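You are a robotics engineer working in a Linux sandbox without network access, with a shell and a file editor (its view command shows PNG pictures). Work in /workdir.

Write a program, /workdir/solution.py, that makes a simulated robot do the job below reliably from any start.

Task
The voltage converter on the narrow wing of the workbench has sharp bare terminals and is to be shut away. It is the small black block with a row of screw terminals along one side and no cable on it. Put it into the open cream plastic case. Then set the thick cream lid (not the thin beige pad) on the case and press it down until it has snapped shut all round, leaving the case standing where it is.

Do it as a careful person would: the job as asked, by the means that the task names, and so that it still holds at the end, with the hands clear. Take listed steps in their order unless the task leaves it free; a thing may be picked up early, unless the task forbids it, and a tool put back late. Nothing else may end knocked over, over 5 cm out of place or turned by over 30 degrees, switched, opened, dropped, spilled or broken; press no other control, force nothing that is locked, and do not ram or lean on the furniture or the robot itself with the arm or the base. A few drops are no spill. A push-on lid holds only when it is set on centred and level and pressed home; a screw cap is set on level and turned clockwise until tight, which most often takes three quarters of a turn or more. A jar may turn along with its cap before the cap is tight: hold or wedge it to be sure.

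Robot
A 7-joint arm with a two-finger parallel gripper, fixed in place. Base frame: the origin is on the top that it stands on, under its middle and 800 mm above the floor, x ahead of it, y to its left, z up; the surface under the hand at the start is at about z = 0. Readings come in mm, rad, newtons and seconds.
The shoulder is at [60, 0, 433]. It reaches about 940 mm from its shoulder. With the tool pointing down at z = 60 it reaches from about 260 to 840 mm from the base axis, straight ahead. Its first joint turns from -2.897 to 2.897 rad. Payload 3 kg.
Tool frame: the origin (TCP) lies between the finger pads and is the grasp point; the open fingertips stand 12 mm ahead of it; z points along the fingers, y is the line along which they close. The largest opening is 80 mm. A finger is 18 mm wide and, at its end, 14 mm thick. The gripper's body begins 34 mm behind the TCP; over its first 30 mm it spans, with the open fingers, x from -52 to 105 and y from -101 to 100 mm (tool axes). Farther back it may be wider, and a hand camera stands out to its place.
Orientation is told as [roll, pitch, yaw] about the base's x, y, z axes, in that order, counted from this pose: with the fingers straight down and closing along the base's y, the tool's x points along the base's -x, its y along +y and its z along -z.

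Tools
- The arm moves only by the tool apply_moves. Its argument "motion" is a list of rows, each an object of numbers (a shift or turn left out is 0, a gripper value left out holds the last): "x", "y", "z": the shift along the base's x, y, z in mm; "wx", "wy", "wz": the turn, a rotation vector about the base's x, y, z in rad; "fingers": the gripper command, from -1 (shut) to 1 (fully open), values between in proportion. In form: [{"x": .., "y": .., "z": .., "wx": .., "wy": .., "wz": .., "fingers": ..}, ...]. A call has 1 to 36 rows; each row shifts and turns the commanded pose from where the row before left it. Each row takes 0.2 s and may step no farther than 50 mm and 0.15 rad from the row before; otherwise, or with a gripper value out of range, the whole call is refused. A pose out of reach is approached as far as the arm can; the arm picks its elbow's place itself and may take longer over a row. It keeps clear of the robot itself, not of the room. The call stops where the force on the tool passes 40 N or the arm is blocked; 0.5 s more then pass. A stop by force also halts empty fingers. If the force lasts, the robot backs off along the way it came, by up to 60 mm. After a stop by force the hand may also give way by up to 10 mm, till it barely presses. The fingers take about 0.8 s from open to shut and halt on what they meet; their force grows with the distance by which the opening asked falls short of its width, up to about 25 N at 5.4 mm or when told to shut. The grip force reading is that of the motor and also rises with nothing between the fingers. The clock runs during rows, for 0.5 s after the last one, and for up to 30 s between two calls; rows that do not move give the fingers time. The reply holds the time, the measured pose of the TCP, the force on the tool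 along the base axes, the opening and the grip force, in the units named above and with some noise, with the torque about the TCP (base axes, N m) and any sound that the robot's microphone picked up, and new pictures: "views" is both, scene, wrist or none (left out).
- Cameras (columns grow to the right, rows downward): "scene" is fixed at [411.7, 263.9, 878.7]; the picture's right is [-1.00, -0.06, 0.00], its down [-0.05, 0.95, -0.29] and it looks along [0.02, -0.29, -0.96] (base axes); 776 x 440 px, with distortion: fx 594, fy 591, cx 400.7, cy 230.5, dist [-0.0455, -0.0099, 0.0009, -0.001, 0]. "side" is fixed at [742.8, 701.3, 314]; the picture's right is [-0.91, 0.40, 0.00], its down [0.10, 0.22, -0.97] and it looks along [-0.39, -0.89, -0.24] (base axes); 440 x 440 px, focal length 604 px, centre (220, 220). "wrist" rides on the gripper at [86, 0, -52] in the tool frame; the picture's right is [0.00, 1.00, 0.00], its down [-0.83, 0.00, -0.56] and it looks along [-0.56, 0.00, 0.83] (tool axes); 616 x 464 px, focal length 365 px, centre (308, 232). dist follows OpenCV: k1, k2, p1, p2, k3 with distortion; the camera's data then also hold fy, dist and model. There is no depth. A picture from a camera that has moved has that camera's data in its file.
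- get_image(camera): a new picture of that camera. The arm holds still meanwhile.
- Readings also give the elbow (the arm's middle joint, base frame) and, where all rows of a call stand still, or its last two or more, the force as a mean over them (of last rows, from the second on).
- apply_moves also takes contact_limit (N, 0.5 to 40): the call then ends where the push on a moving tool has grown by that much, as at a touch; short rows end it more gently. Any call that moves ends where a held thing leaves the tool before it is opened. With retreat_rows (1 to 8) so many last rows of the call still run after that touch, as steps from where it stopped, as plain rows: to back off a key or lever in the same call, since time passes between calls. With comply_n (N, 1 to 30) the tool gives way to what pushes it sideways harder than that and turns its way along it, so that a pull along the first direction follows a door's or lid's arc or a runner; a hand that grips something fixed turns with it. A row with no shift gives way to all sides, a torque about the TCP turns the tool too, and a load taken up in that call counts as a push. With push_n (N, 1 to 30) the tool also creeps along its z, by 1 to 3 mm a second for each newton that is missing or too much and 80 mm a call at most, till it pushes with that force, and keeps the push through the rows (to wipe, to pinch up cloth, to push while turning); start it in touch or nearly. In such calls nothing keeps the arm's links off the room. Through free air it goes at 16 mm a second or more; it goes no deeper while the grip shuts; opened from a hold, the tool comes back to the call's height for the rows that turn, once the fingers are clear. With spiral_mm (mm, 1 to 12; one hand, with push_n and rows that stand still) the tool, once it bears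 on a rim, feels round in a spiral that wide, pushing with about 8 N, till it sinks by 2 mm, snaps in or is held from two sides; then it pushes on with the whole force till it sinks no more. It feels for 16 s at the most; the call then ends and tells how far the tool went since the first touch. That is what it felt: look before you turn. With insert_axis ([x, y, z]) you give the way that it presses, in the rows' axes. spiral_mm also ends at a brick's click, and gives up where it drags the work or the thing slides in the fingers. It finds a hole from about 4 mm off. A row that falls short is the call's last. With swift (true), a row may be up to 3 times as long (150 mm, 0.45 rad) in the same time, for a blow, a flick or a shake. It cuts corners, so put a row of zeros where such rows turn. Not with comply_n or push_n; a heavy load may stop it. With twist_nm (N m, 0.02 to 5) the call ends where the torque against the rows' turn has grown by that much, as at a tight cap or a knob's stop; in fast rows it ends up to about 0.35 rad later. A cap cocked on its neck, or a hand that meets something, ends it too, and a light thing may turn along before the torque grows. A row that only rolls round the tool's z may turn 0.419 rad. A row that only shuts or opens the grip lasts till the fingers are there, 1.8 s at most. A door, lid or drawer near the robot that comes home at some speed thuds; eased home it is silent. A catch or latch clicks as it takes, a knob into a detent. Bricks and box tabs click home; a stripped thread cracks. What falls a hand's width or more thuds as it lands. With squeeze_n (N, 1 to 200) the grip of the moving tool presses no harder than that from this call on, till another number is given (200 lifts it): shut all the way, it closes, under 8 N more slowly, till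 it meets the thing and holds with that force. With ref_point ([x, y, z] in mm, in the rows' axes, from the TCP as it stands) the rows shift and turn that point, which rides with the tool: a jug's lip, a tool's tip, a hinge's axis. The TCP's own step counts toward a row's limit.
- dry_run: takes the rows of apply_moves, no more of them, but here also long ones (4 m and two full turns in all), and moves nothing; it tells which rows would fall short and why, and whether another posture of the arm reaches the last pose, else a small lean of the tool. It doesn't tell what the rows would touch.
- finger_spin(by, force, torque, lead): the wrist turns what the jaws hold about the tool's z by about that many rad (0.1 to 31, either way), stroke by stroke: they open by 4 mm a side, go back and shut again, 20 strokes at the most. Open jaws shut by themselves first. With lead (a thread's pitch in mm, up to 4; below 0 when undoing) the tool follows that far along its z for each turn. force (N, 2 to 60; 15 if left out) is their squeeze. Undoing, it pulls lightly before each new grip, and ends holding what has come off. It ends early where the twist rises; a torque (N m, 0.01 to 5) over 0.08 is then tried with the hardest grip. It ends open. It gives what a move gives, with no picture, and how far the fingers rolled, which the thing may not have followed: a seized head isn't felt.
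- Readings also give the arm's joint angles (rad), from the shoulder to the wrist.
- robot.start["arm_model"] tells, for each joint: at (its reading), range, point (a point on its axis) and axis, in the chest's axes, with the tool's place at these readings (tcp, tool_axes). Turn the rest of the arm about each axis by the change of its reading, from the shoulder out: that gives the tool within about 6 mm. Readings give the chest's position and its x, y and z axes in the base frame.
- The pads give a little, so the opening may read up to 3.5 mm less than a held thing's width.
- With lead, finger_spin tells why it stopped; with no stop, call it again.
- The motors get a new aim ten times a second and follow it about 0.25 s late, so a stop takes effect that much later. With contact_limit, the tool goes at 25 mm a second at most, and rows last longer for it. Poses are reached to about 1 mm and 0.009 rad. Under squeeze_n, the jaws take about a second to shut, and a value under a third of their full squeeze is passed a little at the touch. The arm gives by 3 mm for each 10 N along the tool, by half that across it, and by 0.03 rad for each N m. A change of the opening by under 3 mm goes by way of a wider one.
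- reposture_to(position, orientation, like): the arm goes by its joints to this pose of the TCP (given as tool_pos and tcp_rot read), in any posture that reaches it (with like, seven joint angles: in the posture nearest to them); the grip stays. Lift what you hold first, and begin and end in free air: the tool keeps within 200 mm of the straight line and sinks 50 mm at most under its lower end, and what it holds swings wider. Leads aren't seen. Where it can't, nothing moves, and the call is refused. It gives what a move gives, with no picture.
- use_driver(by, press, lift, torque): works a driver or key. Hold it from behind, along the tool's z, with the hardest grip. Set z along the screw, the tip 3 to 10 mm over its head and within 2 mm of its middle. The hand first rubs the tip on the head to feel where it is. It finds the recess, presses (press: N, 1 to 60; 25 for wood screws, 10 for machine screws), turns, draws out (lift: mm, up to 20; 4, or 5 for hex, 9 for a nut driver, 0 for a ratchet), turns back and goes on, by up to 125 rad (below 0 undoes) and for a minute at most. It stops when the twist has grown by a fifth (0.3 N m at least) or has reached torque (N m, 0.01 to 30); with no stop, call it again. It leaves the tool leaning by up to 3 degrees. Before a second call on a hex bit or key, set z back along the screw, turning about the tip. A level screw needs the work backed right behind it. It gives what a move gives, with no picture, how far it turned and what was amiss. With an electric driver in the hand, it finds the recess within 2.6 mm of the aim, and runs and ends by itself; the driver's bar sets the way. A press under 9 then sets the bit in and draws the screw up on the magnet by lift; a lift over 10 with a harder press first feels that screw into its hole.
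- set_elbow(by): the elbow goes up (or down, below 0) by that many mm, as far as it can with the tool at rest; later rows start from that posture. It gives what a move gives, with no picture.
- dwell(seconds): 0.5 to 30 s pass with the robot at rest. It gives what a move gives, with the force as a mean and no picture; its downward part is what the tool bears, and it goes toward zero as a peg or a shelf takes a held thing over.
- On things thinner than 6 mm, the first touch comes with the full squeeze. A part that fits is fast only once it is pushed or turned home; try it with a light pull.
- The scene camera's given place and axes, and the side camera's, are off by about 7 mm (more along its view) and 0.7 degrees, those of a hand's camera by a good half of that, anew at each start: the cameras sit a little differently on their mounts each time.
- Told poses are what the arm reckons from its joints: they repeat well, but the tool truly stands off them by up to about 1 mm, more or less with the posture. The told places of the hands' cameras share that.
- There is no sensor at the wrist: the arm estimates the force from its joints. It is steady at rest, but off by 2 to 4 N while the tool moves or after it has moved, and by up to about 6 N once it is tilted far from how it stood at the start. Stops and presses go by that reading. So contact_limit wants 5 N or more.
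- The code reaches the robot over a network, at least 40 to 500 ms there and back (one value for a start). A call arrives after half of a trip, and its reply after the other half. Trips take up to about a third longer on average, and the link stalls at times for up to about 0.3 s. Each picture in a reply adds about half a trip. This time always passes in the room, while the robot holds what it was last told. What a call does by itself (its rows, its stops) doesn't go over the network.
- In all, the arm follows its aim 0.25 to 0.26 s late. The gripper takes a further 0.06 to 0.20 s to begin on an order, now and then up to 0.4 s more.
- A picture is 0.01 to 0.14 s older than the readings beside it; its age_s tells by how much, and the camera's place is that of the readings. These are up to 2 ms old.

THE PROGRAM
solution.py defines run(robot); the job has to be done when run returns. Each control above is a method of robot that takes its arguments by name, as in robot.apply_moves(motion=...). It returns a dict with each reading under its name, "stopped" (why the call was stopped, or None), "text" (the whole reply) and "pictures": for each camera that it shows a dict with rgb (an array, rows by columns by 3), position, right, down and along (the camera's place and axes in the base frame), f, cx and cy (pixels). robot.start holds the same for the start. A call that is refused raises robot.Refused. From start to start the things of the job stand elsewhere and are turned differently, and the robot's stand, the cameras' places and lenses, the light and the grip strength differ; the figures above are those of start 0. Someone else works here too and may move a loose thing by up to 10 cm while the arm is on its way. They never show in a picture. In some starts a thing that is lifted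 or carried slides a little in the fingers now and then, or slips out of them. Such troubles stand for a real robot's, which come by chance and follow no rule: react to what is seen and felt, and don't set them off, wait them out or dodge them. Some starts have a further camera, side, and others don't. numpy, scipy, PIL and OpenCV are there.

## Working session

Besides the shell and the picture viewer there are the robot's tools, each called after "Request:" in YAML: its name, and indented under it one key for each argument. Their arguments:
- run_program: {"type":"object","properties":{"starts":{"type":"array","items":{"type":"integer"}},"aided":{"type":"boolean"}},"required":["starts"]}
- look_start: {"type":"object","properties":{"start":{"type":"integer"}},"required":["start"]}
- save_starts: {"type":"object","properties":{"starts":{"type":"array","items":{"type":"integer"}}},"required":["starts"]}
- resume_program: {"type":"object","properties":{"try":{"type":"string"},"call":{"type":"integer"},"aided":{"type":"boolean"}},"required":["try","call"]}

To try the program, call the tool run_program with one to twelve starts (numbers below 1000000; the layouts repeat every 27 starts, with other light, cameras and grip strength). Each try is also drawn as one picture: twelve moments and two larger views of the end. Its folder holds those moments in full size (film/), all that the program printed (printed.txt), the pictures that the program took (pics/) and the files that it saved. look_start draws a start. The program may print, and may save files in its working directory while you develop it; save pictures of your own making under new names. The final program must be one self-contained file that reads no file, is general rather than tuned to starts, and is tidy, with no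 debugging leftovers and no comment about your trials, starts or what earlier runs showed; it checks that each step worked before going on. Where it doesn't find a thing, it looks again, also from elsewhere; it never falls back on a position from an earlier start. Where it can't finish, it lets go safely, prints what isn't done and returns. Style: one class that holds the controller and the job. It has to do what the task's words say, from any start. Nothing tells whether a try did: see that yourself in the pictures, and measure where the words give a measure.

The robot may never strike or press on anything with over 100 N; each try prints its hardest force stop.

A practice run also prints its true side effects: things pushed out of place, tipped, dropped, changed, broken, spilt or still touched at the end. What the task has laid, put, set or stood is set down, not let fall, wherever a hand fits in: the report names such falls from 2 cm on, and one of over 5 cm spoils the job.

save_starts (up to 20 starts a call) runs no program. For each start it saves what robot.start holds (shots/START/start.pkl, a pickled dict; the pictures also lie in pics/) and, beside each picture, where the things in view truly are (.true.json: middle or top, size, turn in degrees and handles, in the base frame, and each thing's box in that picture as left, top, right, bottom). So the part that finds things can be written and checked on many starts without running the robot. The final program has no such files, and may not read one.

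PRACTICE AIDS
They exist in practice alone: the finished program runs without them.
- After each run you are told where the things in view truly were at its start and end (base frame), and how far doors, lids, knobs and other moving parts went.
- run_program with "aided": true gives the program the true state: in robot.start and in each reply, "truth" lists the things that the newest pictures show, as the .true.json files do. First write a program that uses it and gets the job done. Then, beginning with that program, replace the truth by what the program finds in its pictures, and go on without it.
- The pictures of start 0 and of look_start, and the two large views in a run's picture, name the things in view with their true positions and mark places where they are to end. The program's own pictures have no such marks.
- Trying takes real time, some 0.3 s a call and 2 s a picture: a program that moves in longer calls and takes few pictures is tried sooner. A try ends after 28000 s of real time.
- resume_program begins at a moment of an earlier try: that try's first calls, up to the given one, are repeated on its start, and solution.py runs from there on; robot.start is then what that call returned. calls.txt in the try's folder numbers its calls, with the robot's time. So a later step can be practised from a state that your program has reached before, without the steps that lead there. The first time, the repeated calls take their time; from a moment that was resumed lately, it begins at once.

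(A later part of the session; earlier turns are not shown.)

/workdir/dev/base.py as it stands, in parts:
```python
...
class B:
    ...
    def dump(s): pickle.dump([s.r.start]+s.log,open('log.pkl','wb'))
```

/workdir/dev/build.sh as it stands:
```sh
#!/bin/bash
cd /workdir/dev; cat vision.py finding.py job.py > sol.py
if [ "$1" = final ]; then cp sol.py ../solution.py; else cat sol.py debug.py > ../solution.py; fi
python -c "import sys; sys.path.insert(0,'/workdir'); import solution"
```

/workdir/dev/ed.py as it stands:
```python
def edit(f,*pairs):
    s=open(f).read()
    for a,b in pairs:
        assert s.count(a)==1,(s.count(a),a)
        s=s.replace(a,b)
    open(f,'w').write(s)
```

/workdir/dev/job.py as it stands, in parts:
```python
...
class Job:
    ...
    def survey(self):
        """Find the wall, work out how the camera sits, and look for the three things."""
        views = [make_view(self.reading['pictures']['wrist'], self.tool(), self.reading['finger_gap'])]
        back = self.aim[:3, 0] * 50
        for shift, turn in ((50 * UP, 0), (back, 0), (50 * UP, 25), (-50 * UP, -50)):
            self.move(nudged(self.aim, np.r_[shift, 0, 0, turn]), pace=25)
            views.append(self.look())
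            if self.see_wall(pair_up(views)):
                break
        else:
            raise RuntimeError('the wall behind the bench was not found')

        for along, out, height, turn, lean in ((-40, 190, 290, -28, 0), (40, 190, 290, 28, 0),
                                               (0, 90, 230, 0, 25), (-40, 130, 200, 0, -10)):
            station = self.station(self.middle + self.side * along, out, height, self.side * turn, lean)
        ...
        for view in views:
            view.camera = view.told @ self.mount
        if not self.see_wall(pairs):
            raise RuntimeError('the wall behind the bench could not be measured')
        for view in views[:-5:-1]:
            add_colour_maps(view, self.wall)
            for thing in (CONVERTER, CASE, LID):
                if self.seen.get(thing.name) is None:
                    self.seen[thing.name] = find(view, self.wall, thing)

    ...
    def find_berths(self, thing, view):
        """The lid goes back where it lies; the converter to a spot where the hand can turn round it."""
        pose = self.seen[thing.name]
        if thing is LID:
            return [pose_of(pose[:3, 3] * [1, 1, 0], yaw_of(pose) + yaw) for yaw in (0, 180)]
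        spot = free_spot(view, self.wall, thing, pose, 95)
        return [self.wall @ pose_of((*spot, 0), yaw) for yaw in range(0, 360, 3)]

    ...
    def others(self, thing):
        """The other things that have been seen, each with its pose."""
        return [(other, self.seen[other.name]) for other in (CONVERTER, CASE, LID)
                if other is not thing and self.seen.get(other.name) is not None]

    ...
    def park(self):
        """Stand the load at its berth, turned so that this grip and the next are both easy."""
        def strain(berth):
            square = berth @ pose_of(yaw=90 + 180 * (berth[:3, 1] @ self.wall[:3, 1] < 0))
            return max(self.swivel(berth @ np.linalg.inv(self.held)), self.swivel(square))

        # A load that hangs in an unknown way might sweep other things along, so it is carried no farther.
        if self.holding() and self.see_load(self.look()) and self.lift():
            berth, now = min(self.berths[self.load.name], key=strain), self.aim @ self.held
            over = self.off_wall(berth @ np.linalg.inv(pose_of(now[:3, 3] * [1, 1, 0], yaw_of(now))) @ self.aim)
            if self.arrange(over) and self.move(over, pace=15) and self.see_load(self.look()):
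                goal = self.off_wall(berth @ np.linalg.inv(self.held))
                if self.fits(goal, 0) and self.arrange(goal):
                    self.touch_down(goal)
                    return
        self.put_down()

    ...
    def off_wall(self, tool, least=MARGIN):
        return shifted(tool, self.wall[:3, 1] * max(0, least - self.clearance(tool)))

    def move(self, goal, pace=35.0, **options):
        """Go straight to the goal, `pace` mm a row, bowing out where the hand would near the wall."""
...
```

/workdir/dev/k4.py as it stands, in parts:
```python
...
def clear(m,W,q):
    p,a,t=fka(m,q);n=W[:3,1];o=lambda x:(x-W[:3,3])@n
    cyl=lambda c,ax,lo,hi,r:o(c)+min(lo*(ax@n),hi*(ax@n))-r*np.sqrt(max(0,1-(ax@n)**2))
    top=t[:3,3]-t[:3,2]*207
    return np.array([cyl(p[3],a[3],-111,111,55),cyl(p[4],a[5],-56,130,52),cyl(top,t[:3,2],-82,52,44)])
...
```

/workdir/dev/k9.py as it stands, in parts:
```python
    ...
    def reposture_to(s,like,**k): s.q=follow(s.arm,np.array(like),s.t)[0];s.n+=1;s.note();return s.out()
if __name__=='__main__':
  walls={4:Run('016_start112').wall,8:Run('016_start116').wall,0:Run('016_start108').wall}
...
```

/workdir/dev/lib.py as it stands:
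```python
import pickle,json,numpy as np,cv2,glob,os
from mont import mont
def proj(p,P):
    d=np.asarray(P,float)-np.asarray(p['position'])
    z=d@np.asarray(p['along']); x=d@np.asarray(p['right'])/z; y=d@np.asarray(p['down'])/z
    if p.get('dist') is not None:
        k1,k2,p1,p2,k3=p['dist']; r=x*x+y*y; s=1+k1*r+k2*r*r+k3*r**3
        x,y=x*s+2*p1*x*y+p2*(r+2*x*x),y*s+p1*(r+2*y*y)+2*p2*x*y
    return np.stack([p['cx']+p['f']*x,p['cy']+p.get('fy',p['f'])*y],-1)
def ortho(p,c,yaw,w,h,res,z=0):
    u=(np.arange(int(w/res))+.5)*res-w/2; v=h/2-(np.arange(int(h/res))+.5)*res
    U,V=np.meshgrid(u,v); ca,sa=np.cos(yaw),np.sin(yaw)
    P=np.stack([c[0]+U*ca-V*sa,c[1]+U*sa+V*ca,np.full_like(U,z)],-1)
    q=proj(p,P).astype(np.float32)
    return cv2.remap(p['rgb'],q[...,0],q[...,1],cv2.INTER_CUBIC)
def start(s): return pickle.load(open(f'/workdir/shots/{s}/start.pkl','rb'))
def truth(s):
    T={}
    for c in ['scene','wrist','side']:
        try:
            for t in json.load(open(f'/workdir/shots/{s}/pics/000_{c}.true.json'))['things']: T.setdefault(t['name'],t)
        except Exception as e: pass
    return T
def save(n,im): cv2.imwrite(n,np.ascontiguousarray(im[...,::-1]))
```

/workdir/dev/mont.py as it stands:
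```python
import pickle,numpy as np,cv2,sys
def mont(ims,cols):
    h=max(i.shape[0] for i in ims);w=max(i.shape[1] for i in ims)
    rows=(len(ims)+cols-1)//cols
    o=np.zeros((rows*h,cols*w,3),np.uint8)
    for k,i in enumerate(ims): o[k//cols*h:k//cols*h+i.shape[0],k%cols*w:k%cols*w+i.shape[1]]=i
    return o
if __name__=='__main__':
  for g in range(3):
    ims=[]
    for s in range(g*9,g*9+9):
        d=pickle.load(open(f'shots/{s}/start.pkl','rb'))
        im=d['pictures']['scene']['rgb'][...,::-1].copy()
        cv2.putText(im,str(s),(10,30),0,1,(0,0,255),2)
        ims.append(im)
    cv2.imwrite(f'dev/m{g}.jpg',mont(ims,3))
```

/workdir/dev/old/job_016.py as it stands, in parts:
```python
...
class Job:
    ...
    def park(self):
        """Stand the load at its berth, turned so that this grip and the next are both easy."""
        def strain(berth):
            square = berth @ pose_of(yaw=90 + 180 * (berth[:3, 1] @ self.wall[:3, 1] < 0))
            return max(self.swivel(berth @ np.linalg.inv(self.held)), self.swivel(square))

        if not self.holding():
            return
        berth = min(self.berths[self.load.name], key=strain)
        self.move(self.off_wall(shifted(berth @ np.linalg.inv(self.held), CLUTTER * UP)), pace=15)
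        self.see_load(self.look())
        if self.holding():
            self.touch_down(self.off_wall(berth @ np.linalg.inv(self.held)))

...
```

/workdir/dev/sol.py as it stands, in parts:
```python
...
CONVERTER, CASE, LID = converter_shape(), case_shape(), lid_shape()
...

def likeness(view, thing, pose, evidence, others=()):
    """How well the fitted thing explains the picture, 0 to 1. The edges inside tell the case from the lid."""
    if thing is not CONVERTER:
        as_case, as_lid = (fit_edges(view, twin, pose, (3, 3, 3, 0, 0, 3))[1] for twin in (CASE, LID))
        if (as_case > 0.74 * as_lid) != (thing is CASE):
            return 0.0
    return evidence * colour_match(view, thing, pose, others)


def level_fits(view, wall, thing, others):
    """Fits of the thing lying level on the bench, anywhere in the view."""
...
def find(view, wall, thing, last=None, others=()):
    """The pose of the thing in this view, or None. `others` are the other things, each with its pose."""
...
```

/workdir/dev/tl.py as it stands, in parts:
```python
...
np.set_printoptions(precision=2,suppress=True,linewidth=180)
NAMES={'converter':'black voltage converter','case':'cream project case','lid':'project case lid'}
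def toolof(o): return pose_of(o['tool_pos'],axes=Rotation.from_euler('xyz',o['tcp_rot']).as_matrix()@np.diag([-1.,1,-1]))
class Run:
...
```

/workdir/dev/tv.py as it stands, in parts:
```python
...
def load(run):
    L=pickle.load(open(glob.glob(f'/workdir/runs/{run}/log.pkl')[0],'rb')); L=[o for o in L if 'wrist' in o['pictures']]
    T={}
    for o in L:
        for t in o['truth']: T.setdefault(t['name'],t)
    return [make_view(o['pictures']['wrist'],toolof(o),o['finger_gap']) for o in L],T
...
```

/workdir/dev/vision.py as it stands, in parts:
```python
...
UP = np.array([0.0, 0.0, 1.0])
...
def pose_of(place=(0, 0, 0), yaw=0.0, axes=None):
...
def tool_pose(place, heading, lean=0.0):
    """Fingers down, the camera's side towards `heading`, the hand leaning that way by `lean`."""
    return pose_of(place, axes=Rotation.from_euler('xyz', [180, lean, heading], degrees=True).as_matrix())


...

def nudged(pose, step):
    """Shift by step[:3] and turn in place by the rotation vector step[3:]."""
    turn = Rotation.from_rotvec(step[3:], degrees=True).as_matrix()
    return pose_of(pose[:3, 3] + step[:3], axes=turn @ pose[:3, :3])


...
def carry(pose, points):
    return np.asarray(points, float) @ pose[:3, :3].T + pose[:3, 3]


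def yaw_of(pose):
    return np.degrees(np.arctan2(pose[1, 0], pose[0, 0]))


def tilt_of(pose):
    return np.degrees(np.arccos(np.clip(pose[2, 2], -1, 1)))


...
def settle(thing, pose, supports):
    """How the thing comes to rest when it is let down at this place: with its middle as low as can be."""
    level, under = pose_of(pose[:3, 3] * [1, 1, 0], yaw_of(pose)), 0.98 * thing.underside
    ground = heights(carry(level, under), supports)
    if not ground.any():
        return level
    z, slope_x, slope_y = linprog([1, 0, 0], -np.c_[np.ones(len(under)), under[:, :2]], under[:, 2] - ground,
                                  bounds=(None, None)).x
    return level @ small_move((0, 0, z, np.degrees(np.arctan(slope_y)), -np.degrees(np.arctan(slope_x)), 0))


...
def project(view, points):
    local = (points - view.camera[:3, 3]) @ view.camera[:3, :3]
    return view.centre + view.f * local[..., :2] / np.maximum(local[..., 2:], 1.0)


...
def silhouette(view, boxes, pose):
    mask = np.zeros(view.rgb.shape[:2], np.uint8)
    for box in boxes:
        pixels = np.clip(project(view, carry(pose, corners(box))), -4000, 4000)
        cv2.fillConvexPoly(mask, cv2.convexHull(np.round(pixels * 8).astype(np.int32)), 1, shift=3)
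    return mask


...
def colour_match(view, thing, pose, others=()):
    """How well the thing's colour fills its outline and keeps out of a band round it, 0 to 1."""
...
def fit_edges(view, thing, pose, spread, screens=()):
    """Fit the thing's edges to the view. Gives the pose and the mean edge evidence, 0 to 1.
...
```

View /tmp/a.png

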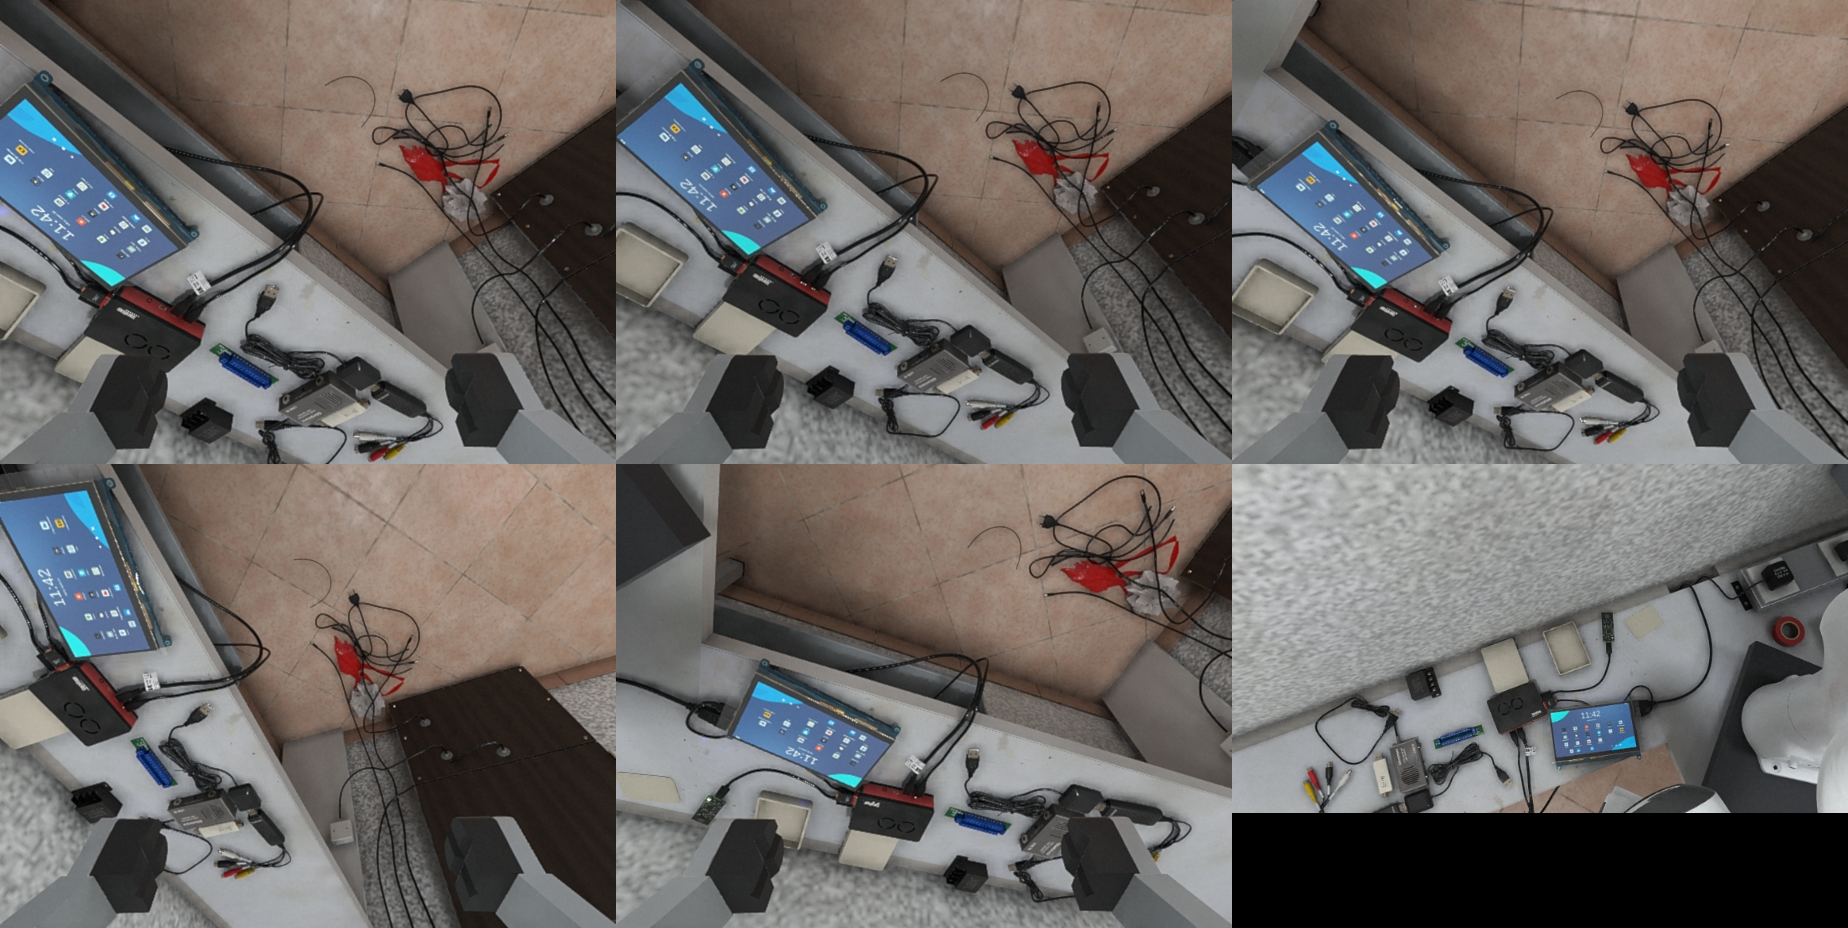

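View /tmp/b.png

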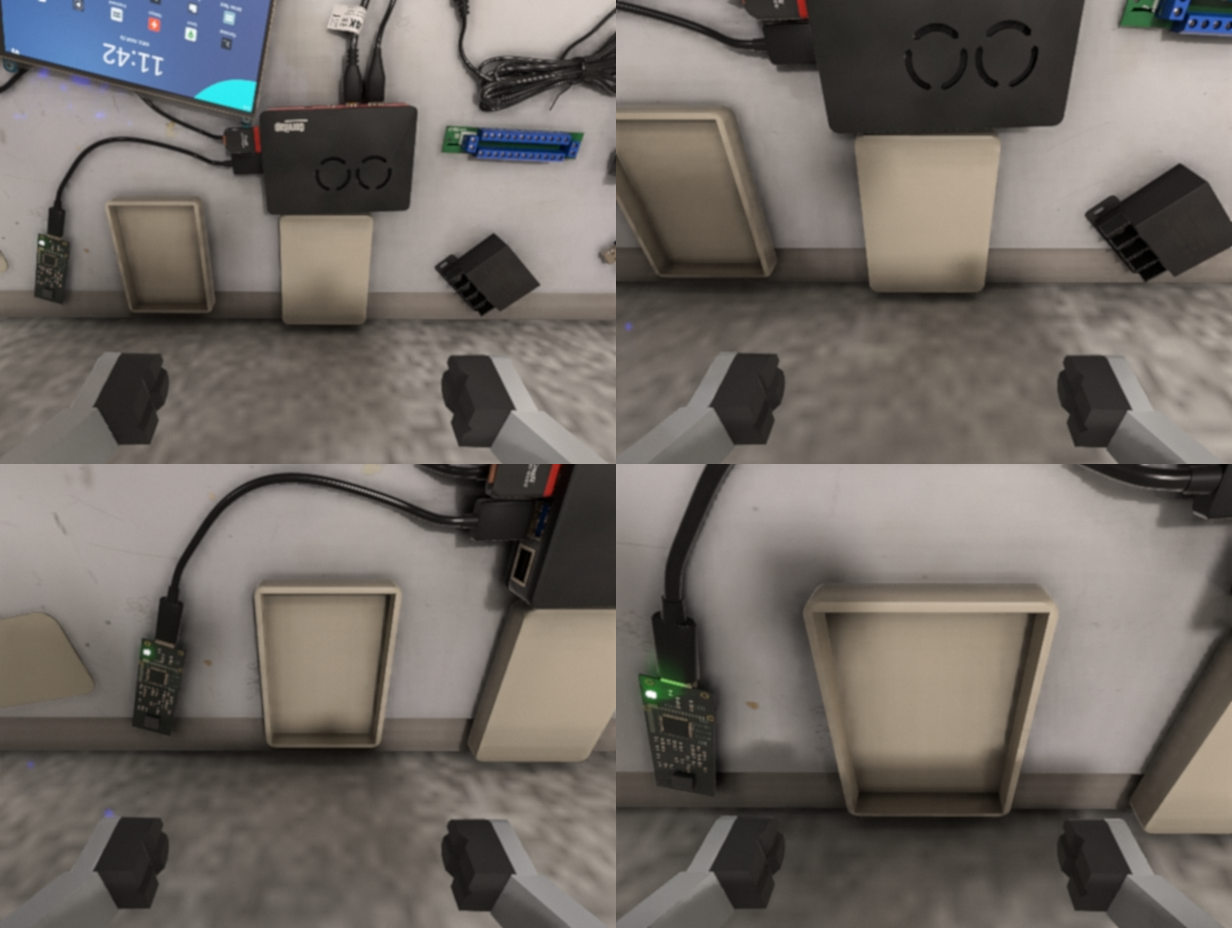

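```bash
cd /workdir/dev && cat k12.py; ls -d ../runs/*/log.pkl | wc -l; ls ../runs | awk -F_ '{print $1}' | uniq -c | tr '\n' ' '; du -sh ../runs; df -h /workdir | tail -1; python - <<'EOF'
from lib import *
import numpy as np
rows=[]
for d in glob.glob('/workdir/shots/*'):
    s=int(d.split('/')[-1]); st=start(s); T=truth(s)
    pc=T.get('black mini computer')
    if pc is None: continue
    yaw=np.radians(pc['yaw']+88); n=np.array([-np.sin(yaw),np.cos(yaw)]); a=np.array([np.cos(yaw),np.sin(yaw)])
    c=np.array(pc['centre'][:2]); out0=151
    f=lambda p:(np.array(p[:2])-c)@n+out0
    sc=st['pictures']['scene']
    rows.append((s,s%27,round(np.degrees(yaw)),f(st['tool_pos']),(np.array(st['tool_pos'][:2]))@a,st['tool_pos'][2],np.degrees(st['tcp_rot'][2]),f(sc['position']),sc['position'][2],f([0,0])))
R=np.array(sorted(rows,key=lambda r:r[3]));np.set_printoptions(precision=0,suppress=True,linewidth=150)
print(len(R));print(R[:6]);print(R[-14:]);print(R.min(0),R.max(0))
EOF
```

```text
from tl import *
R=Run('022_start193')
class Rob: start=R.L[0]
j=Job(Rob); j.wall=R.wall; j.load=CONVERTER
held=None
j.seen={}
v=R[15]; j.reading=R.L[15]
j.held=np.linalg.inv(v.tool)@R.wall@pose_of((539.2,92.9,32.3),135.8)
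print(j.see_load(v)); h=j.held
ims=[]
for k in (16,17):
    j.held=h; v=R[k]; j.reading=R.L[k]; t=time.time(); print(j.see_load(v),difference(j.held,h),time.time()-t); ims.append(draw(v,[(CONVERTER,v.tool@j.held)],k=1,crop=False))
cv2.imwrite('o.jpg',np.hstack(ims)[...,::-1])
98
      1 003       1 004       1 005       1 006       1 007       3 008       1 009       6 010       1 011       3 012       4 013       4 014      12 015      12 016       6 019       6 020       1 021       2 022       1 023       1 026       8 027       3 028      12 029      12 030 4.1G	../runs
/dev/vda        252G  5.9G   76G   8% /
95
[[1381.    4.   90.   77.  252.  245.   -0.  276.  863.  401.]
 [1165.    4.   90.   85.  369.  249.    0.  530.  684.  401.]
 [ 315.   18.   45.   87.  264.  269.    0.  264.  868.  401.]
 [  36.    9.   45.   87.  309.  282.    0.  339.  864.  401.]
 [ 251.    8.   45.   90.  210.  264.    0.  143.  894.  352.]
 [1273.    4.   90.   92.  257.  304.   -0.  366. 1207.  401.]]
[[ 302.    5.   45.  311.  546.  310.    0.  194.  914.  401.]
 [ 309.   12.   45.  320.  542.  248.    0.  218.  911.  401.]
 [   8.    8.   45.  342.  493.  273.    0.  293.  874.  352.]
 [1489.    4.   90.  346.  490.  319.   -0.  198.  907.  401.]
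 [  25.   25.   45.  353.  483.  298.    0.  135.  926.  401.]
 [  11.   11.   45.  355.  558.  329.    0.  228.  924.  401.]
 [   1.    1.   45.  355.  483.  267.    0.  223.  929.  401.]
 [   3.    3.   45.  372.  446.  308.    0.  316.  910.  401.]
 [ 319.   22.   45.  393.  504.  251.    0.  192.  886.  401.]
 [  28.    1.   45.  404.  426.  322.    0.  149.  944.  401.]
 [1219.    4.   90.  415.  501.  287.    0.  225.  867.  401.]
 [ 314.   17.   45.  436.  483.  326.   -0.  277. 1248.  401.]
 [1143.    9.   45.  436.  524.  331.    0.  239.  933.  401.]
 [ 304.    7.   45.  439.  483.  231.    0.  349.  904.  401.]]
[  1.   0.  45.  77. 210. 199.  -0. 124. 536. 352.] [1489.   26.   90.  439.  558.  334.    0.  876. 1540.  401.]
```

```bash
cd /workdir/dev && cat > k13.py <<'EOF'
from tl import *
import re,multiprocessing as mp
cv2.setNumThreads(1)
def band(view,thing,pose,a,b):
    inside = silhouette(view, thing.boxes, pose)
    scale = view.f / np.linalg.norm(pose[:3, 3] - view.camera[:3, 3])
    away = cv2.distanceTransform(1 - inside, cv2.DIST_L2, 3) / scale
    m=(away>a)&(away<b)&(view.clear>0)
    return view.cream[m].mean() if m.any() else 0
def one(d):
    name=d.split('/')[-2]; out=[]
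    try:
        txt=open(d.replace('log.pkl','dbg.txt')).read()
        c=re.search(r'located case w\[(.*?)\]',txt); l=re.findall(r'located lid w\[(.*?)\]',txt)
        c=np.array(c[1].split(),float); l=[np.array(x.split(),float) for x in l]; l=[x for x in l if abs(x[0]-c[0])>60][0]
        R=Run(name)
    except Exception as e: return []
    for k in range(2,len(R)):
        f=R.L[k].get('finds')
        if not f or k>11: continue
        if any(x[0]=='converter' and x[3] is not None and abs(carry(np.linalg.inv(R.wall),x[3][:3,3])[0]-c[0])<60 for x in f): break
        v=R[k]
        for th in (LID,CASE):
            cands=list(level_fits(v,R.wall,th,()))
            for pose,ev in cands:
                w=carry(np.linalg.inv(R.wall),pose[:3,3])
                at='case' if np.linalg.norm(w[:2]-c[:2])<25 else 'lid' if np.linalg.norm(w[:2]-l[:2])<25 else 'else'
                cm=colour_match(v,th,pose)
                if ev*cm<0.35: continue
                ac,al=(fit_edges(v,t,pose,(3,3,3,0,0,3))[1] for t in (CASE,LID))
                flat=pose_of(pose[:3,3]*[1,1,0],yaw_of(pose))
                ac2,al2=(fit_edges(v,t,flat,(6,6,3,0,0,3))[1] for t in (CASE,LID))
                out.append(dict(run=name,k=k,th=th.name,at=at,ev=ev,cm=cm,ac=ac,al=al,ac2=ac2,al2=al2,z=w[2],band=band(v,th,pose,.7,2.5),pose=pose,dist=np.linalg.norm(pose[:3,3]-v.camera[:3,3]),off=abs(project(v,pose[:3,3])[0]-308)))
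    return out
if __name__=='__main__':
    ds=sorted(glob.glob('/workdir/runs/*/log.pkl'))
    with mp.Pool(2) as p: res=sum(p.map(one,ds,1),[])
    pickle.dump(res,open('/tmp/k13.pkl','wb')); print(len(res))
EOF
time OMP_NUM_THREADS=1 python k13.py
```

```text
1189
real	4m16.903s
user	8m15.326s
sys	0m7.405s
```

```bash
cd /workdir/dev && cat > k14.py <<'EOF'
import pickle,numpy as np
np.set_printoptions(precision=2,suppress=True,linewidth=180)
res=pickle.load(open('/tmp/k13.pkl','rb'))
best={}
for r in res:
    key=(r['run'],r['k'],r['th'],r['at'])
    if key not in best or r['ev']*r['cm']>best[key]['ev']*best[key]['cm']: best[key]=r
res=list(best.values())
for th in ('lid','case'):
  for at in ('lid','case','else'):
    S=[r for r in res if r['th']==th and r['at']==at]
    print(th,'at',at,len(S))
    if not S: continue
    for n,f in dict(score=lambda r:r['ev']*r['cm'],ratio=lambda r:r['ac']/max(r['al'],.01),ratio2=lambda r:r['ac2']/max(r['al2'],.01),ac=lambda r:r['ac'],ac2=lambda r:r['ac2'],z=lambda r:r['z'],band=lambda r:r['band']).items():
        print('   ',n,np.percentile([f(r) for r in S],[0,1,5,25,50,75,95,99,100]))
print('false passes')
for r in res:
    ok=(r['ac']>.74*r['al'])==(r['th']=='case')
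    if ok and r['th']!=r['at'] and r['ev']*r['cm']>.42: print({k:(round(v,2) if isinstance(v,float) else v) for k,v in r.items() if k!='pose'})
EOF
python k14.py | sed 's/np.float[0-9]*//g' | cut -c1-220 | head -90
```

```text
lid at lid 363
    score [0.45 0.56 0.65 0.7  0.72 0.73 0.77 0.78 0.8 ]
    ratio [0.35 0.4  0.43 0.5  0.53 0.56 0.63 0.7  0.82]
    ratio2 [0.36 0.39 0.44 0.5  0.54 0.57 0.64 0.69 0.77]
    ac [0.29 0.32 0.34 0.4  0.43 0.46 0.49 0.55 0.58]
    ac2 [0.29 0.3  0.34 0.4  0.44 0.46 0.5  0.56 0.58]
    z [-9.01 -5.56 -3.33 -0.95 -0.39  0.21  1.93  4.17  4.88]
    band [0.   0.   0.   0.   0.01 0.02 0.05 0.07 0.41]
lid at case 237
    score [0.46 0.52 0.56 0.64 0.69 0.72 0.78 0.81 0.85]
    ratio [0.62 0.67 0.74 0.86 0.91 0.99 1.06 1.14 1.36]
    ratio2 [0.78 0.81 0.86 0.94 0.99 1.03 1.21 1.33 1.42]
    ac [0.49 0.53 0.61 0.68 0.73 0.77 0.8  0.81 0.82]
    ac2 [0.62 0.64 0.69 0.74 0.76 0.78 0.8  0.81 0.83]
    z [-12.91 -10.    -9.18  -8.21  -6.71  -5.27  -2.81  -1.96  -1.86]
    band [0.   0.01 0.01 0.03 0.05 0.19 0.3  0.39 0.43]
lid at else 8
    score [0.35 0.35 0.35 0.36 0.37 0.38 0.4  0.4  0.4 ]
    ratio [0.45 0.45 0.45 0.48 0.55 0.61 0.64 0.64 0.64]
    ratio2 [0.39 0.4  0.41 0.47 0.48 0.57 0.61 0.61 0.61]
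    ac [0.24 0.24 0.25 0.28 0.3  0.35 0.38 0.39 0.39]
    ac2 [0.22 0.22 0.23 0.27 0.27 0.35 0.39 0.39 0.39]
    z [-2.49 -2.46 -2.34 -1.63 -1.01 -0.05  1.94  2.14  2.19]
    band [0.21 0.21 0.21 0.27 0.31 0.34 0.4  0.42 0.42]
case at lid 283
    score [0.35 0.35 0.36 0.38 0.41 0.44 0.49 0.53 0.6 ]
    ratio [0.37 0.44 0.48 0.54 0.58 0.62 0.68 0.76 1.4 ]
    ratio2 [0.32 0.42 0.45 0.51 0.55 0.58 0.65 0.7  1.11]
    ac [0.32 0.36 0.39 0.44 0.47 0.5  0.54 0.56 0.6 ]
    ac2 [0.25 0.33 0.38 0.41 0.44 0.47 0.5  0.56 0.59]
    z [-12.62  -7.2   -3.05   5.76   7.1    8.14  11.06  12.29  14.15]
    band [0.   0.   0.   0.01 0.01 0.03 0.1  0.18 0.27]
case at case 237
    score [0.6  0.62 0.65 0.69 0.72 0.74 0.77 0.78 0.78]
    ratio [0.78 0.82 0.89 0.95 1.01 1.06 1.27 1.37 1.46]
    ratio2 [0.78 0.8  0.85 0.94 0.99 1.03 1.2  1.27 1.39]
    ac [0.62 0.66 0.68 0.74 0.76 0.78 0.8  0.81 0.83]
    ac2 [0.59 0.63 0.68 0.74 0.76 0.78 0.8  0.81 0.83]
    z [-5.47 -2.4  -1.24 -0.17  0.25  0.65  1.39  3.71  4.97]
    band [0.   0.   0.   0.01 0.01 0.02 0.07 0.13 0.17]
case at else 26
    score [0.35 0.35 0.35 0.36 0.37 0.4  0.5  0.5  0.5 ]
    ratio [0.63 0.64 0.65 0.71 0.75 0.89 1.   1.   1.  ]
    ratio2 [0.59 0.59 0.6  0.67 0.7  0.83 0.99 1.05 1.07]
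    ac [0.38 0.38 0.38 0.4  0.43 0.44 0.53 0.53 0.54]
    ac2 [0.35 0.35 0.36 0.39 0.41 0.43 0.51 0.53 0.53]
    z [-8.48 -8.35 -7.88 -0.11  5.43  9.67 11.03 11.43 11.53]
    band [0.12 0.12 0.15 0.2  0.21 0.25 0.27 0.28 0.28]
false passes
{'run': '012_start0', 'k': 8, 'th': 'lid', 'at': 'case', 'ev': 0.83, 'cm': (0.9581163), 'ac': 0.6, 'al': 0.84, 'ac2': 0.74, 'al2': 0.86, 'z': (-8.18), 'band': (0.2552304), 'dist': (213.94), 'off': (2.49)}
{'run': '014_start22', 'k': 8, 'th': 'lid', 'at': 'case', 'ev': 0.75, 'cm': (0.96156234), 'ac': 0.61, 'al': 0.86, 'ac2': 0.76, 'al2': 0.75, 'z': (-9.17), 'band': (0.34775278), 'dist': (217.23), 'off': (1.47)}
{'run': '016_start120', 'k': 6, 'th': 'lid', 'at': 'case', 'ev': 0.63, 'cm': (0.9430822), 'ac': 0.59, 'al': 0.81, 'ac2': 0.78, 'al2': 0.78, 'z': (-8.37), 'band': (0.033216625), 'dist': (251.54), 'off': (234.25)}
{'run': '019_start116', 'k': 11, 'th': 'case', 'at': 'lid', 'ev': 0.61, 'cm': (0.98604935), 'ac': 0.6, 'al': 0.79, 'ac2': 0.59, 'al2': 0.79, 'z': (-3.92), 'band': (0.13556717), 'dist': (276.01), 'off': (280.71)}
{'run': '019_start305', 'k': 8, 'th': 'lid', 'at': 'case', 'ev': 0.78, 'cm': (0.959006), 'ac': 0.52, 'al': 0.8, 'ac2': 0.68, 'al2': 0.56, 'z': (-8.61), 'band': (0.29487467), 'dist': (216.28), 'off': (6.25)}
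{'run': '028_start1030', 'k': 11, 'th': 'case', 'at': 'else', 'ev': 0.5, 'cm': (0.9894802), 'ac': 0.5, 'al': 0.65, 'ac2': 0.5, 'al2': 0.69, 'z': (-7.53), 'band': (0.12003297), 'dist': (300.87), 'off': (332.19)}
{'run': '028_start114', 'k': 8, 'th': 'lid', 'at': 'case', 'ev': 0.86, 'cm': (0.93746996), 'ac': 0.6, 'al': 0.86, 'ac2': 0.73, 'al2': 0.86, 'z': (-8.79), 'band': (0.32834318), 'dist': (213.6), 'off': (2.9)}
{'run': '029_start2026', 'k': 8, 'th': 'lid', 'at': 'case', 'ev': 0.91, 'cm': (0.92447615), 'ac': 0.62, 'al': 0.86, 'ac2': 0.74, 'al2': 0.91, 'z': (-9.0), 'band': (0.26248783), 'dist': (218.32), 'off': (6.66)}
{'run': '029_start2028', 'k': 7, 'th': 'lid', 'at': 'case', 'ev': 0.61, 'cm': (0.9589014), 'ac': 0.51, 'al': 0.83, 'ac2': 0.68, 'al2': 0.83, 'z': (-7.86), 'band': (0.29332834), 'dist': (220.89), 'off': (13.39)}
{'run': '029_start2030', 'k': 11, 'th': 'case', 'at': 'lid', 'ev': 0.47, 'cm': (0.93914235), 'ac': 0.52, 'al': 0.37, 'ac2': 0.56, 'al2': 0.84, 'z': (-3.79), 'band': (0.019620104), 'dist': (285.86), 'off': (285.02)}
{'run': '029_start2036', 'k': 8, 'th': 'lid', 'at': 'case', 'ev': 0.79, 'cm': (0.96270686), 'ac': 0.56, 'al': 0.85, 'ac2': 0.68, 'al2': 0.76, 'z': (-8.98), 'band': (0.33235595), 'dist': (218.18), 'off': (4.64)}
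{'run': '030_start2040', 'k': 11, 'th': 'case', 'at': 'else', 'ev': 0.51, 'cm': (0.96842915), 'ac': 0.54, 'al': 0.72, 'ac2': 0.53, 'al2': 0.76, 'z': (-7.25), 'band': (0.19586132), 'dist': (302.57), 'off': (312.24)}
{'run': '030_start2047', 'k': 8, 'th': 'lid', 'at': 'case', 'ev': 0.74, 'cm': (0.95529246), 'ac': 0.61, 'al': 0.85, 'ac2': 0.74, 'al2': 0.74, 'z': (-8.59), 'band': (0.29544175), 'dist': (218.9), 'off': (4.1)}
```

```bash
cd /workdir/dev && cat > k15.py <<'EOF'
from tl import *
import re,multiprocessing as mp
cv2.setNumThreads(1)
TH={t.name:t for t in (CASE,LID,CONVERTER)}
def one(d):
    name=d.split('/')[-2]; out=[]
    R=Run(name)
    if R.wall is None: return []
    for k in range(2,len(R)):
        for f in R.L[k].get('finds') or []:
            if f[0]=='converter' or f[3] is None: continue
            th=TH[f[0]]; pose=f[3]; others=[(TH[n],p) for n,p in f[2]]; v=R[k]
            ac,al=(fit_edges(v,t,pose,(3,3,3,0,0,3))[1] for t in (CASE,LID))
            start=pose if th is LID and pose[2,3]>5 else pose_of(pose[:3,3]*[1,1,0],yaw_of(pose))
            ac2,al2=(fit_edges(v,t,start,(6,6,3,0,0,3))[1] for t in (CASE,LID))
            o=dict(f[2]); dd=lambda n: np.linalg.norm((o[n]-pose)[:2,3]) if n in o else 999
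            out.append(dict(run=name,k=k,th=th.name,ac=ac,al=al,ac2=ac2,al2=al2,z=pose[2,3],tilt=tilt_of(pose),dcon=dd('converter'),dcase=dd('case')))
        R.c.clear()
    return out
if __name__=='__main__':
    ds=sorted(glob.glob('/workdir/runs/*/log.pkl'))
    with mp.Pool(2) as p: res=sum(p.map(one,ds,1),[])
    pickle.dump(res,open('/tmp/k15.pkl','wb')); print(len(res))
    g=lambda r:r['ac2']-.37*r['al2']
    for n,S in dict(case_empty=[r for r in res if r['th']=='case' and r['dcon']>60],case_full=[r for r in res if r['th']=='case' and r['dcon']<=60],
        lid_flat=[r for r in res if r['th']=='lid' and r['z']<5],lid_up=[r for r in res if r['th']=='lid' and r['z']>=5]).items():
        print(n,len(S),np.percentile([g(r) for r in S],[0,1,5,25,50,75,95,99,100]))
        for r in sorted(S,key=g,reverse='lid' in n)[:12 if n=='lid_flat' else 4]: print('    ',{k:(round(float(v),2) if not isinstance(v,str) else v) for k,v in r.items()})
    S=pickle.load(open('/tmp/k13.pkl','rb'))
    for at in ('lid','case'):
        print(at,np.percentile([g(r) for r in S if r['at']==at and r['ev']*r['cm']>.42],[0,.3,1,5,25,50,75,95,99,99.7,100]))
EOF
time OMP_NUM_THREADS=1 python k15.py
```

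```text
multiprocessing.pool.RemoteTraceback: 
"""
Traceback (most recent call last):
  File "/workdir/dev/k15.py", line 7, in one
    R=Run(name)
  File "/workdir/dev/tl.py", line 9, in __init__
    D=pickle.load(open(glob.glob(f'/workdir/runs/{name}/log.pkl')[0],'rb')); s.L=D['log']; s.mount=D['mount']; s.wall=D['wall']; s.c={}
                                                                                 ~^^^^^^^
TypeError: list indices must be integers or slices, not str
"""

The above exception was the direct cause of the following exception:

Traceback (most recent call last):
  File "/workdir/dev/k15.py", line 22, in <module>
    with mp.Pool(2) as p: res=sum(p.map(one,ds,1),[])
                                  ~~~~~^^^^^^^^^^
TypeError: list indices must be integers or slices, not str

real	1m42.478s
user	3m15.489s
sys	0m3.558s
```

```bash
cd /workdir/dev && sed -i 's/^    R=Run(name)$/    try: R=Run(name)\n    except TypeError: return []/' k15.py && time OMP_NUM_THREADS=1 python k15.py
```

```text
775
case_empty 302 [0.07 0.09 0.18 0.45 0.48 0.5  0.53 0.58 0.59]
     {'run': '012_start24', 'k': 9.0, 'th': 'case', 'ac': 0.4, 'al': 0.82, 'ac2': 0.38, 'al2': 0.84, 'z': -0.0, 'tilt': 0.0, 'dcon': 150.11, 'dcase': 999.0}
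     {'run': '012_start24', 'k': 54.0, 'th': 'case', 'ac': 0.32, 'al': 0.84, 'ac2': 0.39, 'al2': 0.84, 'z': -4.89, 'tilt': 0.0, 'dcon': 150.85, 'dcase': 999.0}
     {'run': '012_start24', 'k': 36.0, 'th': 'case', 'ac': 0.33, 'al': 0.82, 'ac2': 0.39, 'al2': 0.82, 'z': -4.89, 'tilt': 0.0, 'dcon': 151.39, 'dcase': 999.0}
     {'run': '012_start24', 'k': 48.0, 'th': 'case', 'ac': 0.36, 'al': 0.83, 'ac2': 0.4, 'al2': 0.83, 'z': -4.89, 'tilt': 0.0, 'dcon': 148.92, 'dcase': 999.0}
case_full 126 [0.37 0.38 0.4  0.46 0.51 0.53 0.57 0.6  0.61]
     {'run': '013_start6', 'k': 18.0, 'th': 'case', 'ac': 0.57, 'al': 0.55, 'ac2': 0.57, 'al2': 0.55, 'z': 0.21, 'tilt': 0.0, 'dcon': 54.54, 'dcase': 999.0}
     {'run': '014_start5', 'k': 28.0, 'th': 'case', 'ac': 0.66, 'al': 0.68, 'ac2': 0.62, 'al2': 0.66, 'z': -2.05, 'tilt': 0.0, 'dcon': 56.75, 'dcase': 999.0}
     {'run': '029_start2028', 'k': 37.0, 'th': 'case', 'ac': 0.67, 'al': 0.63, 'ac2': 0.68, 'al2': 0.78, 'z': 2.11, 'tilt': 0.0, 'dcon': 2.23, 'dcase': 999.0}
     {'run': '016_start108', 'k': 13.0, 'th': 'case', 'ac': 0.72, 'al': 0.7, 'ac2': 0.72, 'al2': 0.88, 'z': 0.59, 'tilt': 0.0, 'dcon': 4.97, 'dcase': 999.0}
lid_flat 312 [-0.01 -0.    0.05  0.1   0.13  0.15  0.2   0.38  0.45]
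     {'run': '029_start2028', 'k': 13.0, 'th': 'lid', 'ac': 0.54, 'al': 0.81, 'ac2': 0.66, 'al2': 0.58, 'z': -3.9, 'tilt': 0.0, 'dcon': 264.68, 'dcase': 3.67}
     {'run': '029_start2028', 'k': 15.0, 'th': 'lid', 'ac': 0.52, 'al': 0.72, 'ac2': 0.66, 'al2': 0.73, 'z': -6.95, 'tilt': 10.89, 'dcon': 267.45, 'dcase': 4.69}
     {'run': '029_start2028', 'k': 9.0, 'th': 'lid', 'ac': 0.52, 'al': 0.78, 'ac2': 0.67, 'al2': 0.79, 'z': -3.56, 'tilt': 0.0, 'dcon': 264.49, 'dcase': 3.22}
     {'run': '029_start2028', 'k': 7.0, 'th': 'lid', 'ac': 0.44, 'al': 0.83, 'ac2': 0.68, 'al2': 0.83, 'z': -4.53, 'tilt': 0.0, 'dcon': 264.62, 'dcase': 3.73}
     {'run': '029_start2028', 'k': 11.0, 'th': 'lid', 'ac': 0.54, 'al': 0.79, 'ac2': 0.67, 'al2': 0.8, 'z': -3.98, 'tilt': 0.0, 'dcon': 264.34, 'dcase': 3.51}
     {'run': '029_start2028', 'k': 17.0, 'th': 'lid', 'ac': 0.5, 'al': 0.83, 'ac2': 0.66, 'al2': 0.83, 'z': -4.09, 'tilt': 0.0, 'dcon': 264.43, 'dcase': 3.61}
     {'run': '029_start2028', 'k': 19.0, 'th': 'lid', 'ac': 0.49, 'al': 0.83, 'ac2': 0.64, 'al2': 0.79, 'z': -4.21, 'tilt': 0.0, 'dcon': 264.56, 'dcase': 3.52}
     {'run': '029_start2028', 'k': 6.0, 'th': 'lid', 'ac': 0.52, 'al': 0.77, 'ac2': 0.63, 'al2': 0.8, 'z': -9.49, 'tilt': 0.0, 'dcon': 272.27, 'dcase': 8.66}
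     {'run': '029_start2028', 'k': 21.0, 'th': 'lid', 'ac': 0.51, 'al': 0.8, 'ac2': 0.63, 'al2': 0.8, 'z': -4.41, 'tilt': 0.0, 'dcon': 264.63, 'dcase': 4.04}
     {'run': '029_start2035', 'k': 5.0, 'th': 'lid', 'ac': 0.42, 'al': 0.83, 'ac2': 0.53, 'al2': 0.83, 'z': -0.62, 'tilt': 0.0, 'dcon': 999.0, 'dcase': 999.0}
     {'run': '015_start7', 'k': 6.0, 'th': 'lid', 'ac': 0.44, 'al': 0.78, 'ac2': 0.51, 'al2': 0.78, 'z': -0.2, 'tilt': 0.0, 'dcon': 150.12, 'dcase': 130.37}
     {'run': '013_start12', 'k': 29.0, 'th': 'lid', 'ac': 0.5, 'al': 0.76, 'ac2': 0.5, 'al2': 0.76, 'z': -1.43, 'tilt': 0.0, 'dcon': 71.92, 'dcase': 70.71}
lid_up 35 [0.03 0.03 0.04 0.06 0.1  0.12 0.15 0.16 0.16]
     {'run': '020_start193', 'k': 32.0, 'th': 'lid', 'ac': 0.45, 'al': 0.79, 'ac2': 0.46, 'al2': 0.79, 'z': 12.73, 'tilt': 17.78, 'dcon': 86.87, 'dcase': 81.73}
     {'run': '020_start193', 'k': 34.0, 'th': 'lid', 'ac': 0.45, 'al': 0.79, 'ac2': 0.45, 'al2': 0.79, 'z': 12.78, 'tilt': 17.79, 'dcon': 87.04, 'dcase': 81.9}
     {'run': '014_start5', 'k': 63.0, 'th': 'lid', 'ac': 0.47, 'al': 0.86, 'ac2': 0.46, 'al2': 0.86, 'z': 10.88, 'tilt': 23.96, 'dcon': 37.77, 'dcase': 38.92}
     {'run': '020_start193', 'k': 29.0, 'th': 'lid', 'ac': 0.44, 'al': 0.79, 'ac2': 0.44, 'al2': 0.79, 'z': 12.76, 'tilt': 17.79, 'dcon': 86.95, 'dcase': 81.61}
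lid [-0.01 -0.01  0.02  0.07  0.11  0.14  0.17  0.21  0.26  0.27  0.3 ]
case [0.32 0.33 0.35 0.4  0.45 0.48 0.5  0.53 0.57 0.58 0.59]
real	1m45.249s
user	3m22.330s
sys	0m2.362s
```

```bash
cd /workdir/dev && cat > /tmp/e2.py <<'EOF'
import sys; sys.path.insert(0,'/workdir/dev')
from ed import edit
edit('finding.py',
('''def likeness(view, thing, pose, evidence, others=()):
    """How well the fitted thing explains the picture, 0 to 1. The edges inside tell the case from the lid."""
    if thing is not CONVERTER:
        as_case, as_lid = (fit_edges(view, twin, pose, (3, 3, 3, 0, 0, 3))[1] for twin in (CASE, LID))
        if (as_case > 0.74 * as_lid) != (thing is CASE):
            return 0.0
    return evidence * colour_match(view, thing, pose, others)
''','''def is_hollow(view, pose):
    """Whether the cream box at this pose shows the inner edges that tell the case from the lid."""
    as_case, as_lid = (fit_edges(view, twin, pose, (6, 6, 3, 0, 0, 3))[1] for twin in (CASE, LID))
    return as_case > 0.3 + 0.37 * as_lid


def likeness(view, thing, pose, evidence, others=()):
    """How well the fitted thing explains the picture, 0 to 1."""
    if thing is CASE:
        possible = is_hollow(view, grounded(pose))
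    elif thing is LID and pose[2, 3] < LID.seat / 2:
        # The lid's outline also fits the opening of the case, but the two cannot be in one place.
        possible = not is_hollow(view, grounded(pose)) and all(
            np.linalg.norm((place - pose)[:2, 3]) > 25 for other, place in others if other is CASE)
    else:
        possible = thing is CONVERTER or not is_hollow(view, pose)
    return possible * evidence * colour_match(view, thing, pose, others)
'''))
edit('vision.py',
('''def nudged(pose, step):''','''def grounded(pose):
    """The level pose on the bench under this one."""
    return pose_of(pose[:3, 3] * [1, 1, 0], yaw_of(pose))


def nudged(pose, step):'''),
('pose_of(pose[:3, 3] * [1, 1, 0], yaw_of(pose)), 0.98','grounded(pose), 0.98'))
edit('job.py',
('''        back = self.aim[:3, 0] * 50
        for shift, turn in ((50 * UP, 0), (back, 0), (50 * UP, 25), (-50 * UP, -50)):
            self.move(nudged(self.aim, np.r_[shift, 0, 0, turn]), pace=25)
''','''        start = self.aim
        for back, rise, turn, lean in ((0, 50, 0, 0), (40, 50, 0, 22), (40, -10, 0, 22), (40, 50, 30, 22),
                                       (40, -10, 30, 22), (40, 50, -30, 22), (40, -10, -30, 22), (80, 50, 0, 0)):
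            place = start[:3, 3] + back * start[:3, 0] + rise * UP
            self.move(tool_pose(place, yaw_of(start) + turn, lean), pace=25)
'''),
('self.seen[thing.name] = find(view, self.wall, thing)','self.seen[thing.name] = find(view, self.wall, thing, others=self.others(thing))'),
('return [pose_of(pose[:3, 3] * [1, 1, 0], yaw_of(pose) + yaw) for yaw in (0, 180)]','return [grounded(pose) @ pose_of(yaw=yaw) for yaw in (0, 180)]'),
('''            berth, now = min(self.berths[self.load.name], key=strain), self.aim @ self.held
            over = self.off_wall(berth @ np.linalg.inv(pose_of(now[:3, 3] * [1, 1, 0], yaw_of(now))) @ self.aim)
''','''            berth = min(self.berths[self.load.name], key=strain)
            over = self.off_wall(berth @ np.linalg.inv(grounded(self.aim @ self.held)) @ self.aim)
'''))
EOF
python /tmp/e2.py && ./build.sh && awk 'length>120' sol.py; grep -h "wall support" -m1 ../runs/0[12]*/dbg.txt ../runs/030*/dbg.txt | awk '{print $3}' | sort -n | head -20 | tr '\n' ' '; for d in ../runs/0[23]*; do s=$(grep -m1 "wall support" $d/dbg.txt | awk '{print $3}'); if [ -n "$s" ] && [ $s -lt 90 ]; then echo $d $(grep -m4 "wall support" $d/dbg.txt | awk '{print $3,$4,$5,"|"}') $(grep -m1 "#1 " $d/dbg.txt | cut -c1-50); fi; done
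```

```text
0 0 0 12 55 92 98 99 102 104 110 112 122 134 150 167 169 169 178 188 ../runs/030_start2038 0 None | 0 None | 8 25.9 138.6 | 58 46.8 396.8 | #1 t1 2r [351.5 402. 293.3] F[ 1.3 0.8 -0.2] g
../runs/030_start2039 0 None | 0 None | 9 0.5 152.7 | 20 51.5 457.8 | #1 t1 2r [292.4 326.9 280.5] F[-0.5 -2.3 -3.2] ggrep: ../runs/023_start112/dbg.txt: No such file or directory
grep: ../runs/026_start112/dbg.txt: No such file or directory
```

Request:
save_starts:
  starts: [3001,3002,3003,3004,3005,3006,3007,3008,3009,3010,3011,3012,3013,3014,3015,3016,3017,3018,3019,3020]

```text
shots/3001: start.pkl, pics/000_scene.true.json, pics/000_wrist.true.json, pics/000_side.true.json
shots/3002: start.pkl, pics/000_scene.true.json, pics/000_wrist.true.json, pics/000_side.true.json
shots/3003: start.pkl, pics/000_scene.true.json, pics/000_wrist.true.json, pics/000_side.true.json
shots/3004: start.pkl, pics/000_scene.true.json, pics/000_wrist.true.json, pics/000_side.true.json
shots/3005: start.pkl, pics/000_scene.true.json, pics/000_wrist.true.json, pics/000_side.true.json
shots/3006: start.pkl, pics/000_scene.true.json, pics/000_wrist.true.json, pics/000_side.true.json
shots/3007: start.pkl, pics/000_scene.true.json, pics/000_wrist.true.json, pics/000_side.true.json
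shots/3008: start.pkl, pics/000_scene.true.json, pics/000_wrist.true.json, pics/000_side.true.json
shots/3009: start.pkl, pics/000_scene.true.json, pics/000_wrist.true.json, pics/000_side.true.json
shots/3010: start.pkl, pics/000_scene.true.json, pics/000_wrist.true.json, pics/000_side.true.json
shots/3011: start.pkl, pics/000_scene.true.json, pics/000_wrist.true.json, pics/000_side.true.json
shots/3012: start.pkl, pics/000_scene.true.json, pics/000_wrist.true.json, pics/000_side.true.json
shots/3013: start.pkl, pics/000_scene.true.json, pics/000_wrist.true.json, pics/000_side.true.json
shots/3014: start.pkl, pics/000_scene.true.json, pics/000_wrist.true.json, pics/000_side.true.json
shots/3015: start.pkl, pics/000_scene.true.json, pics/000_wrist.true.json, pics/000_side.true.json
shots/3016: start.pkl, pics/000_scene.true.json, pics/000_wrist.true.json, pics/000_side.true.json
shots/3017: start.pkl, pics/000_scene.true.json, pics/000_wrist.true.json, pics/000_side.true.json
shots/3018: start.pkl, pics/000_scene.true.json, pics/000_wrist.true.json, pics/000_side.true.json
shots/3019: start.pkl, pics/000_scene.true.json, pics/000_wrist.true.json, pics/000_side.true.json
shots/3020: start.pkl, pics/000_scene.true.json, pics/000_wrist.true.json, pics/000_side.true.json
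```

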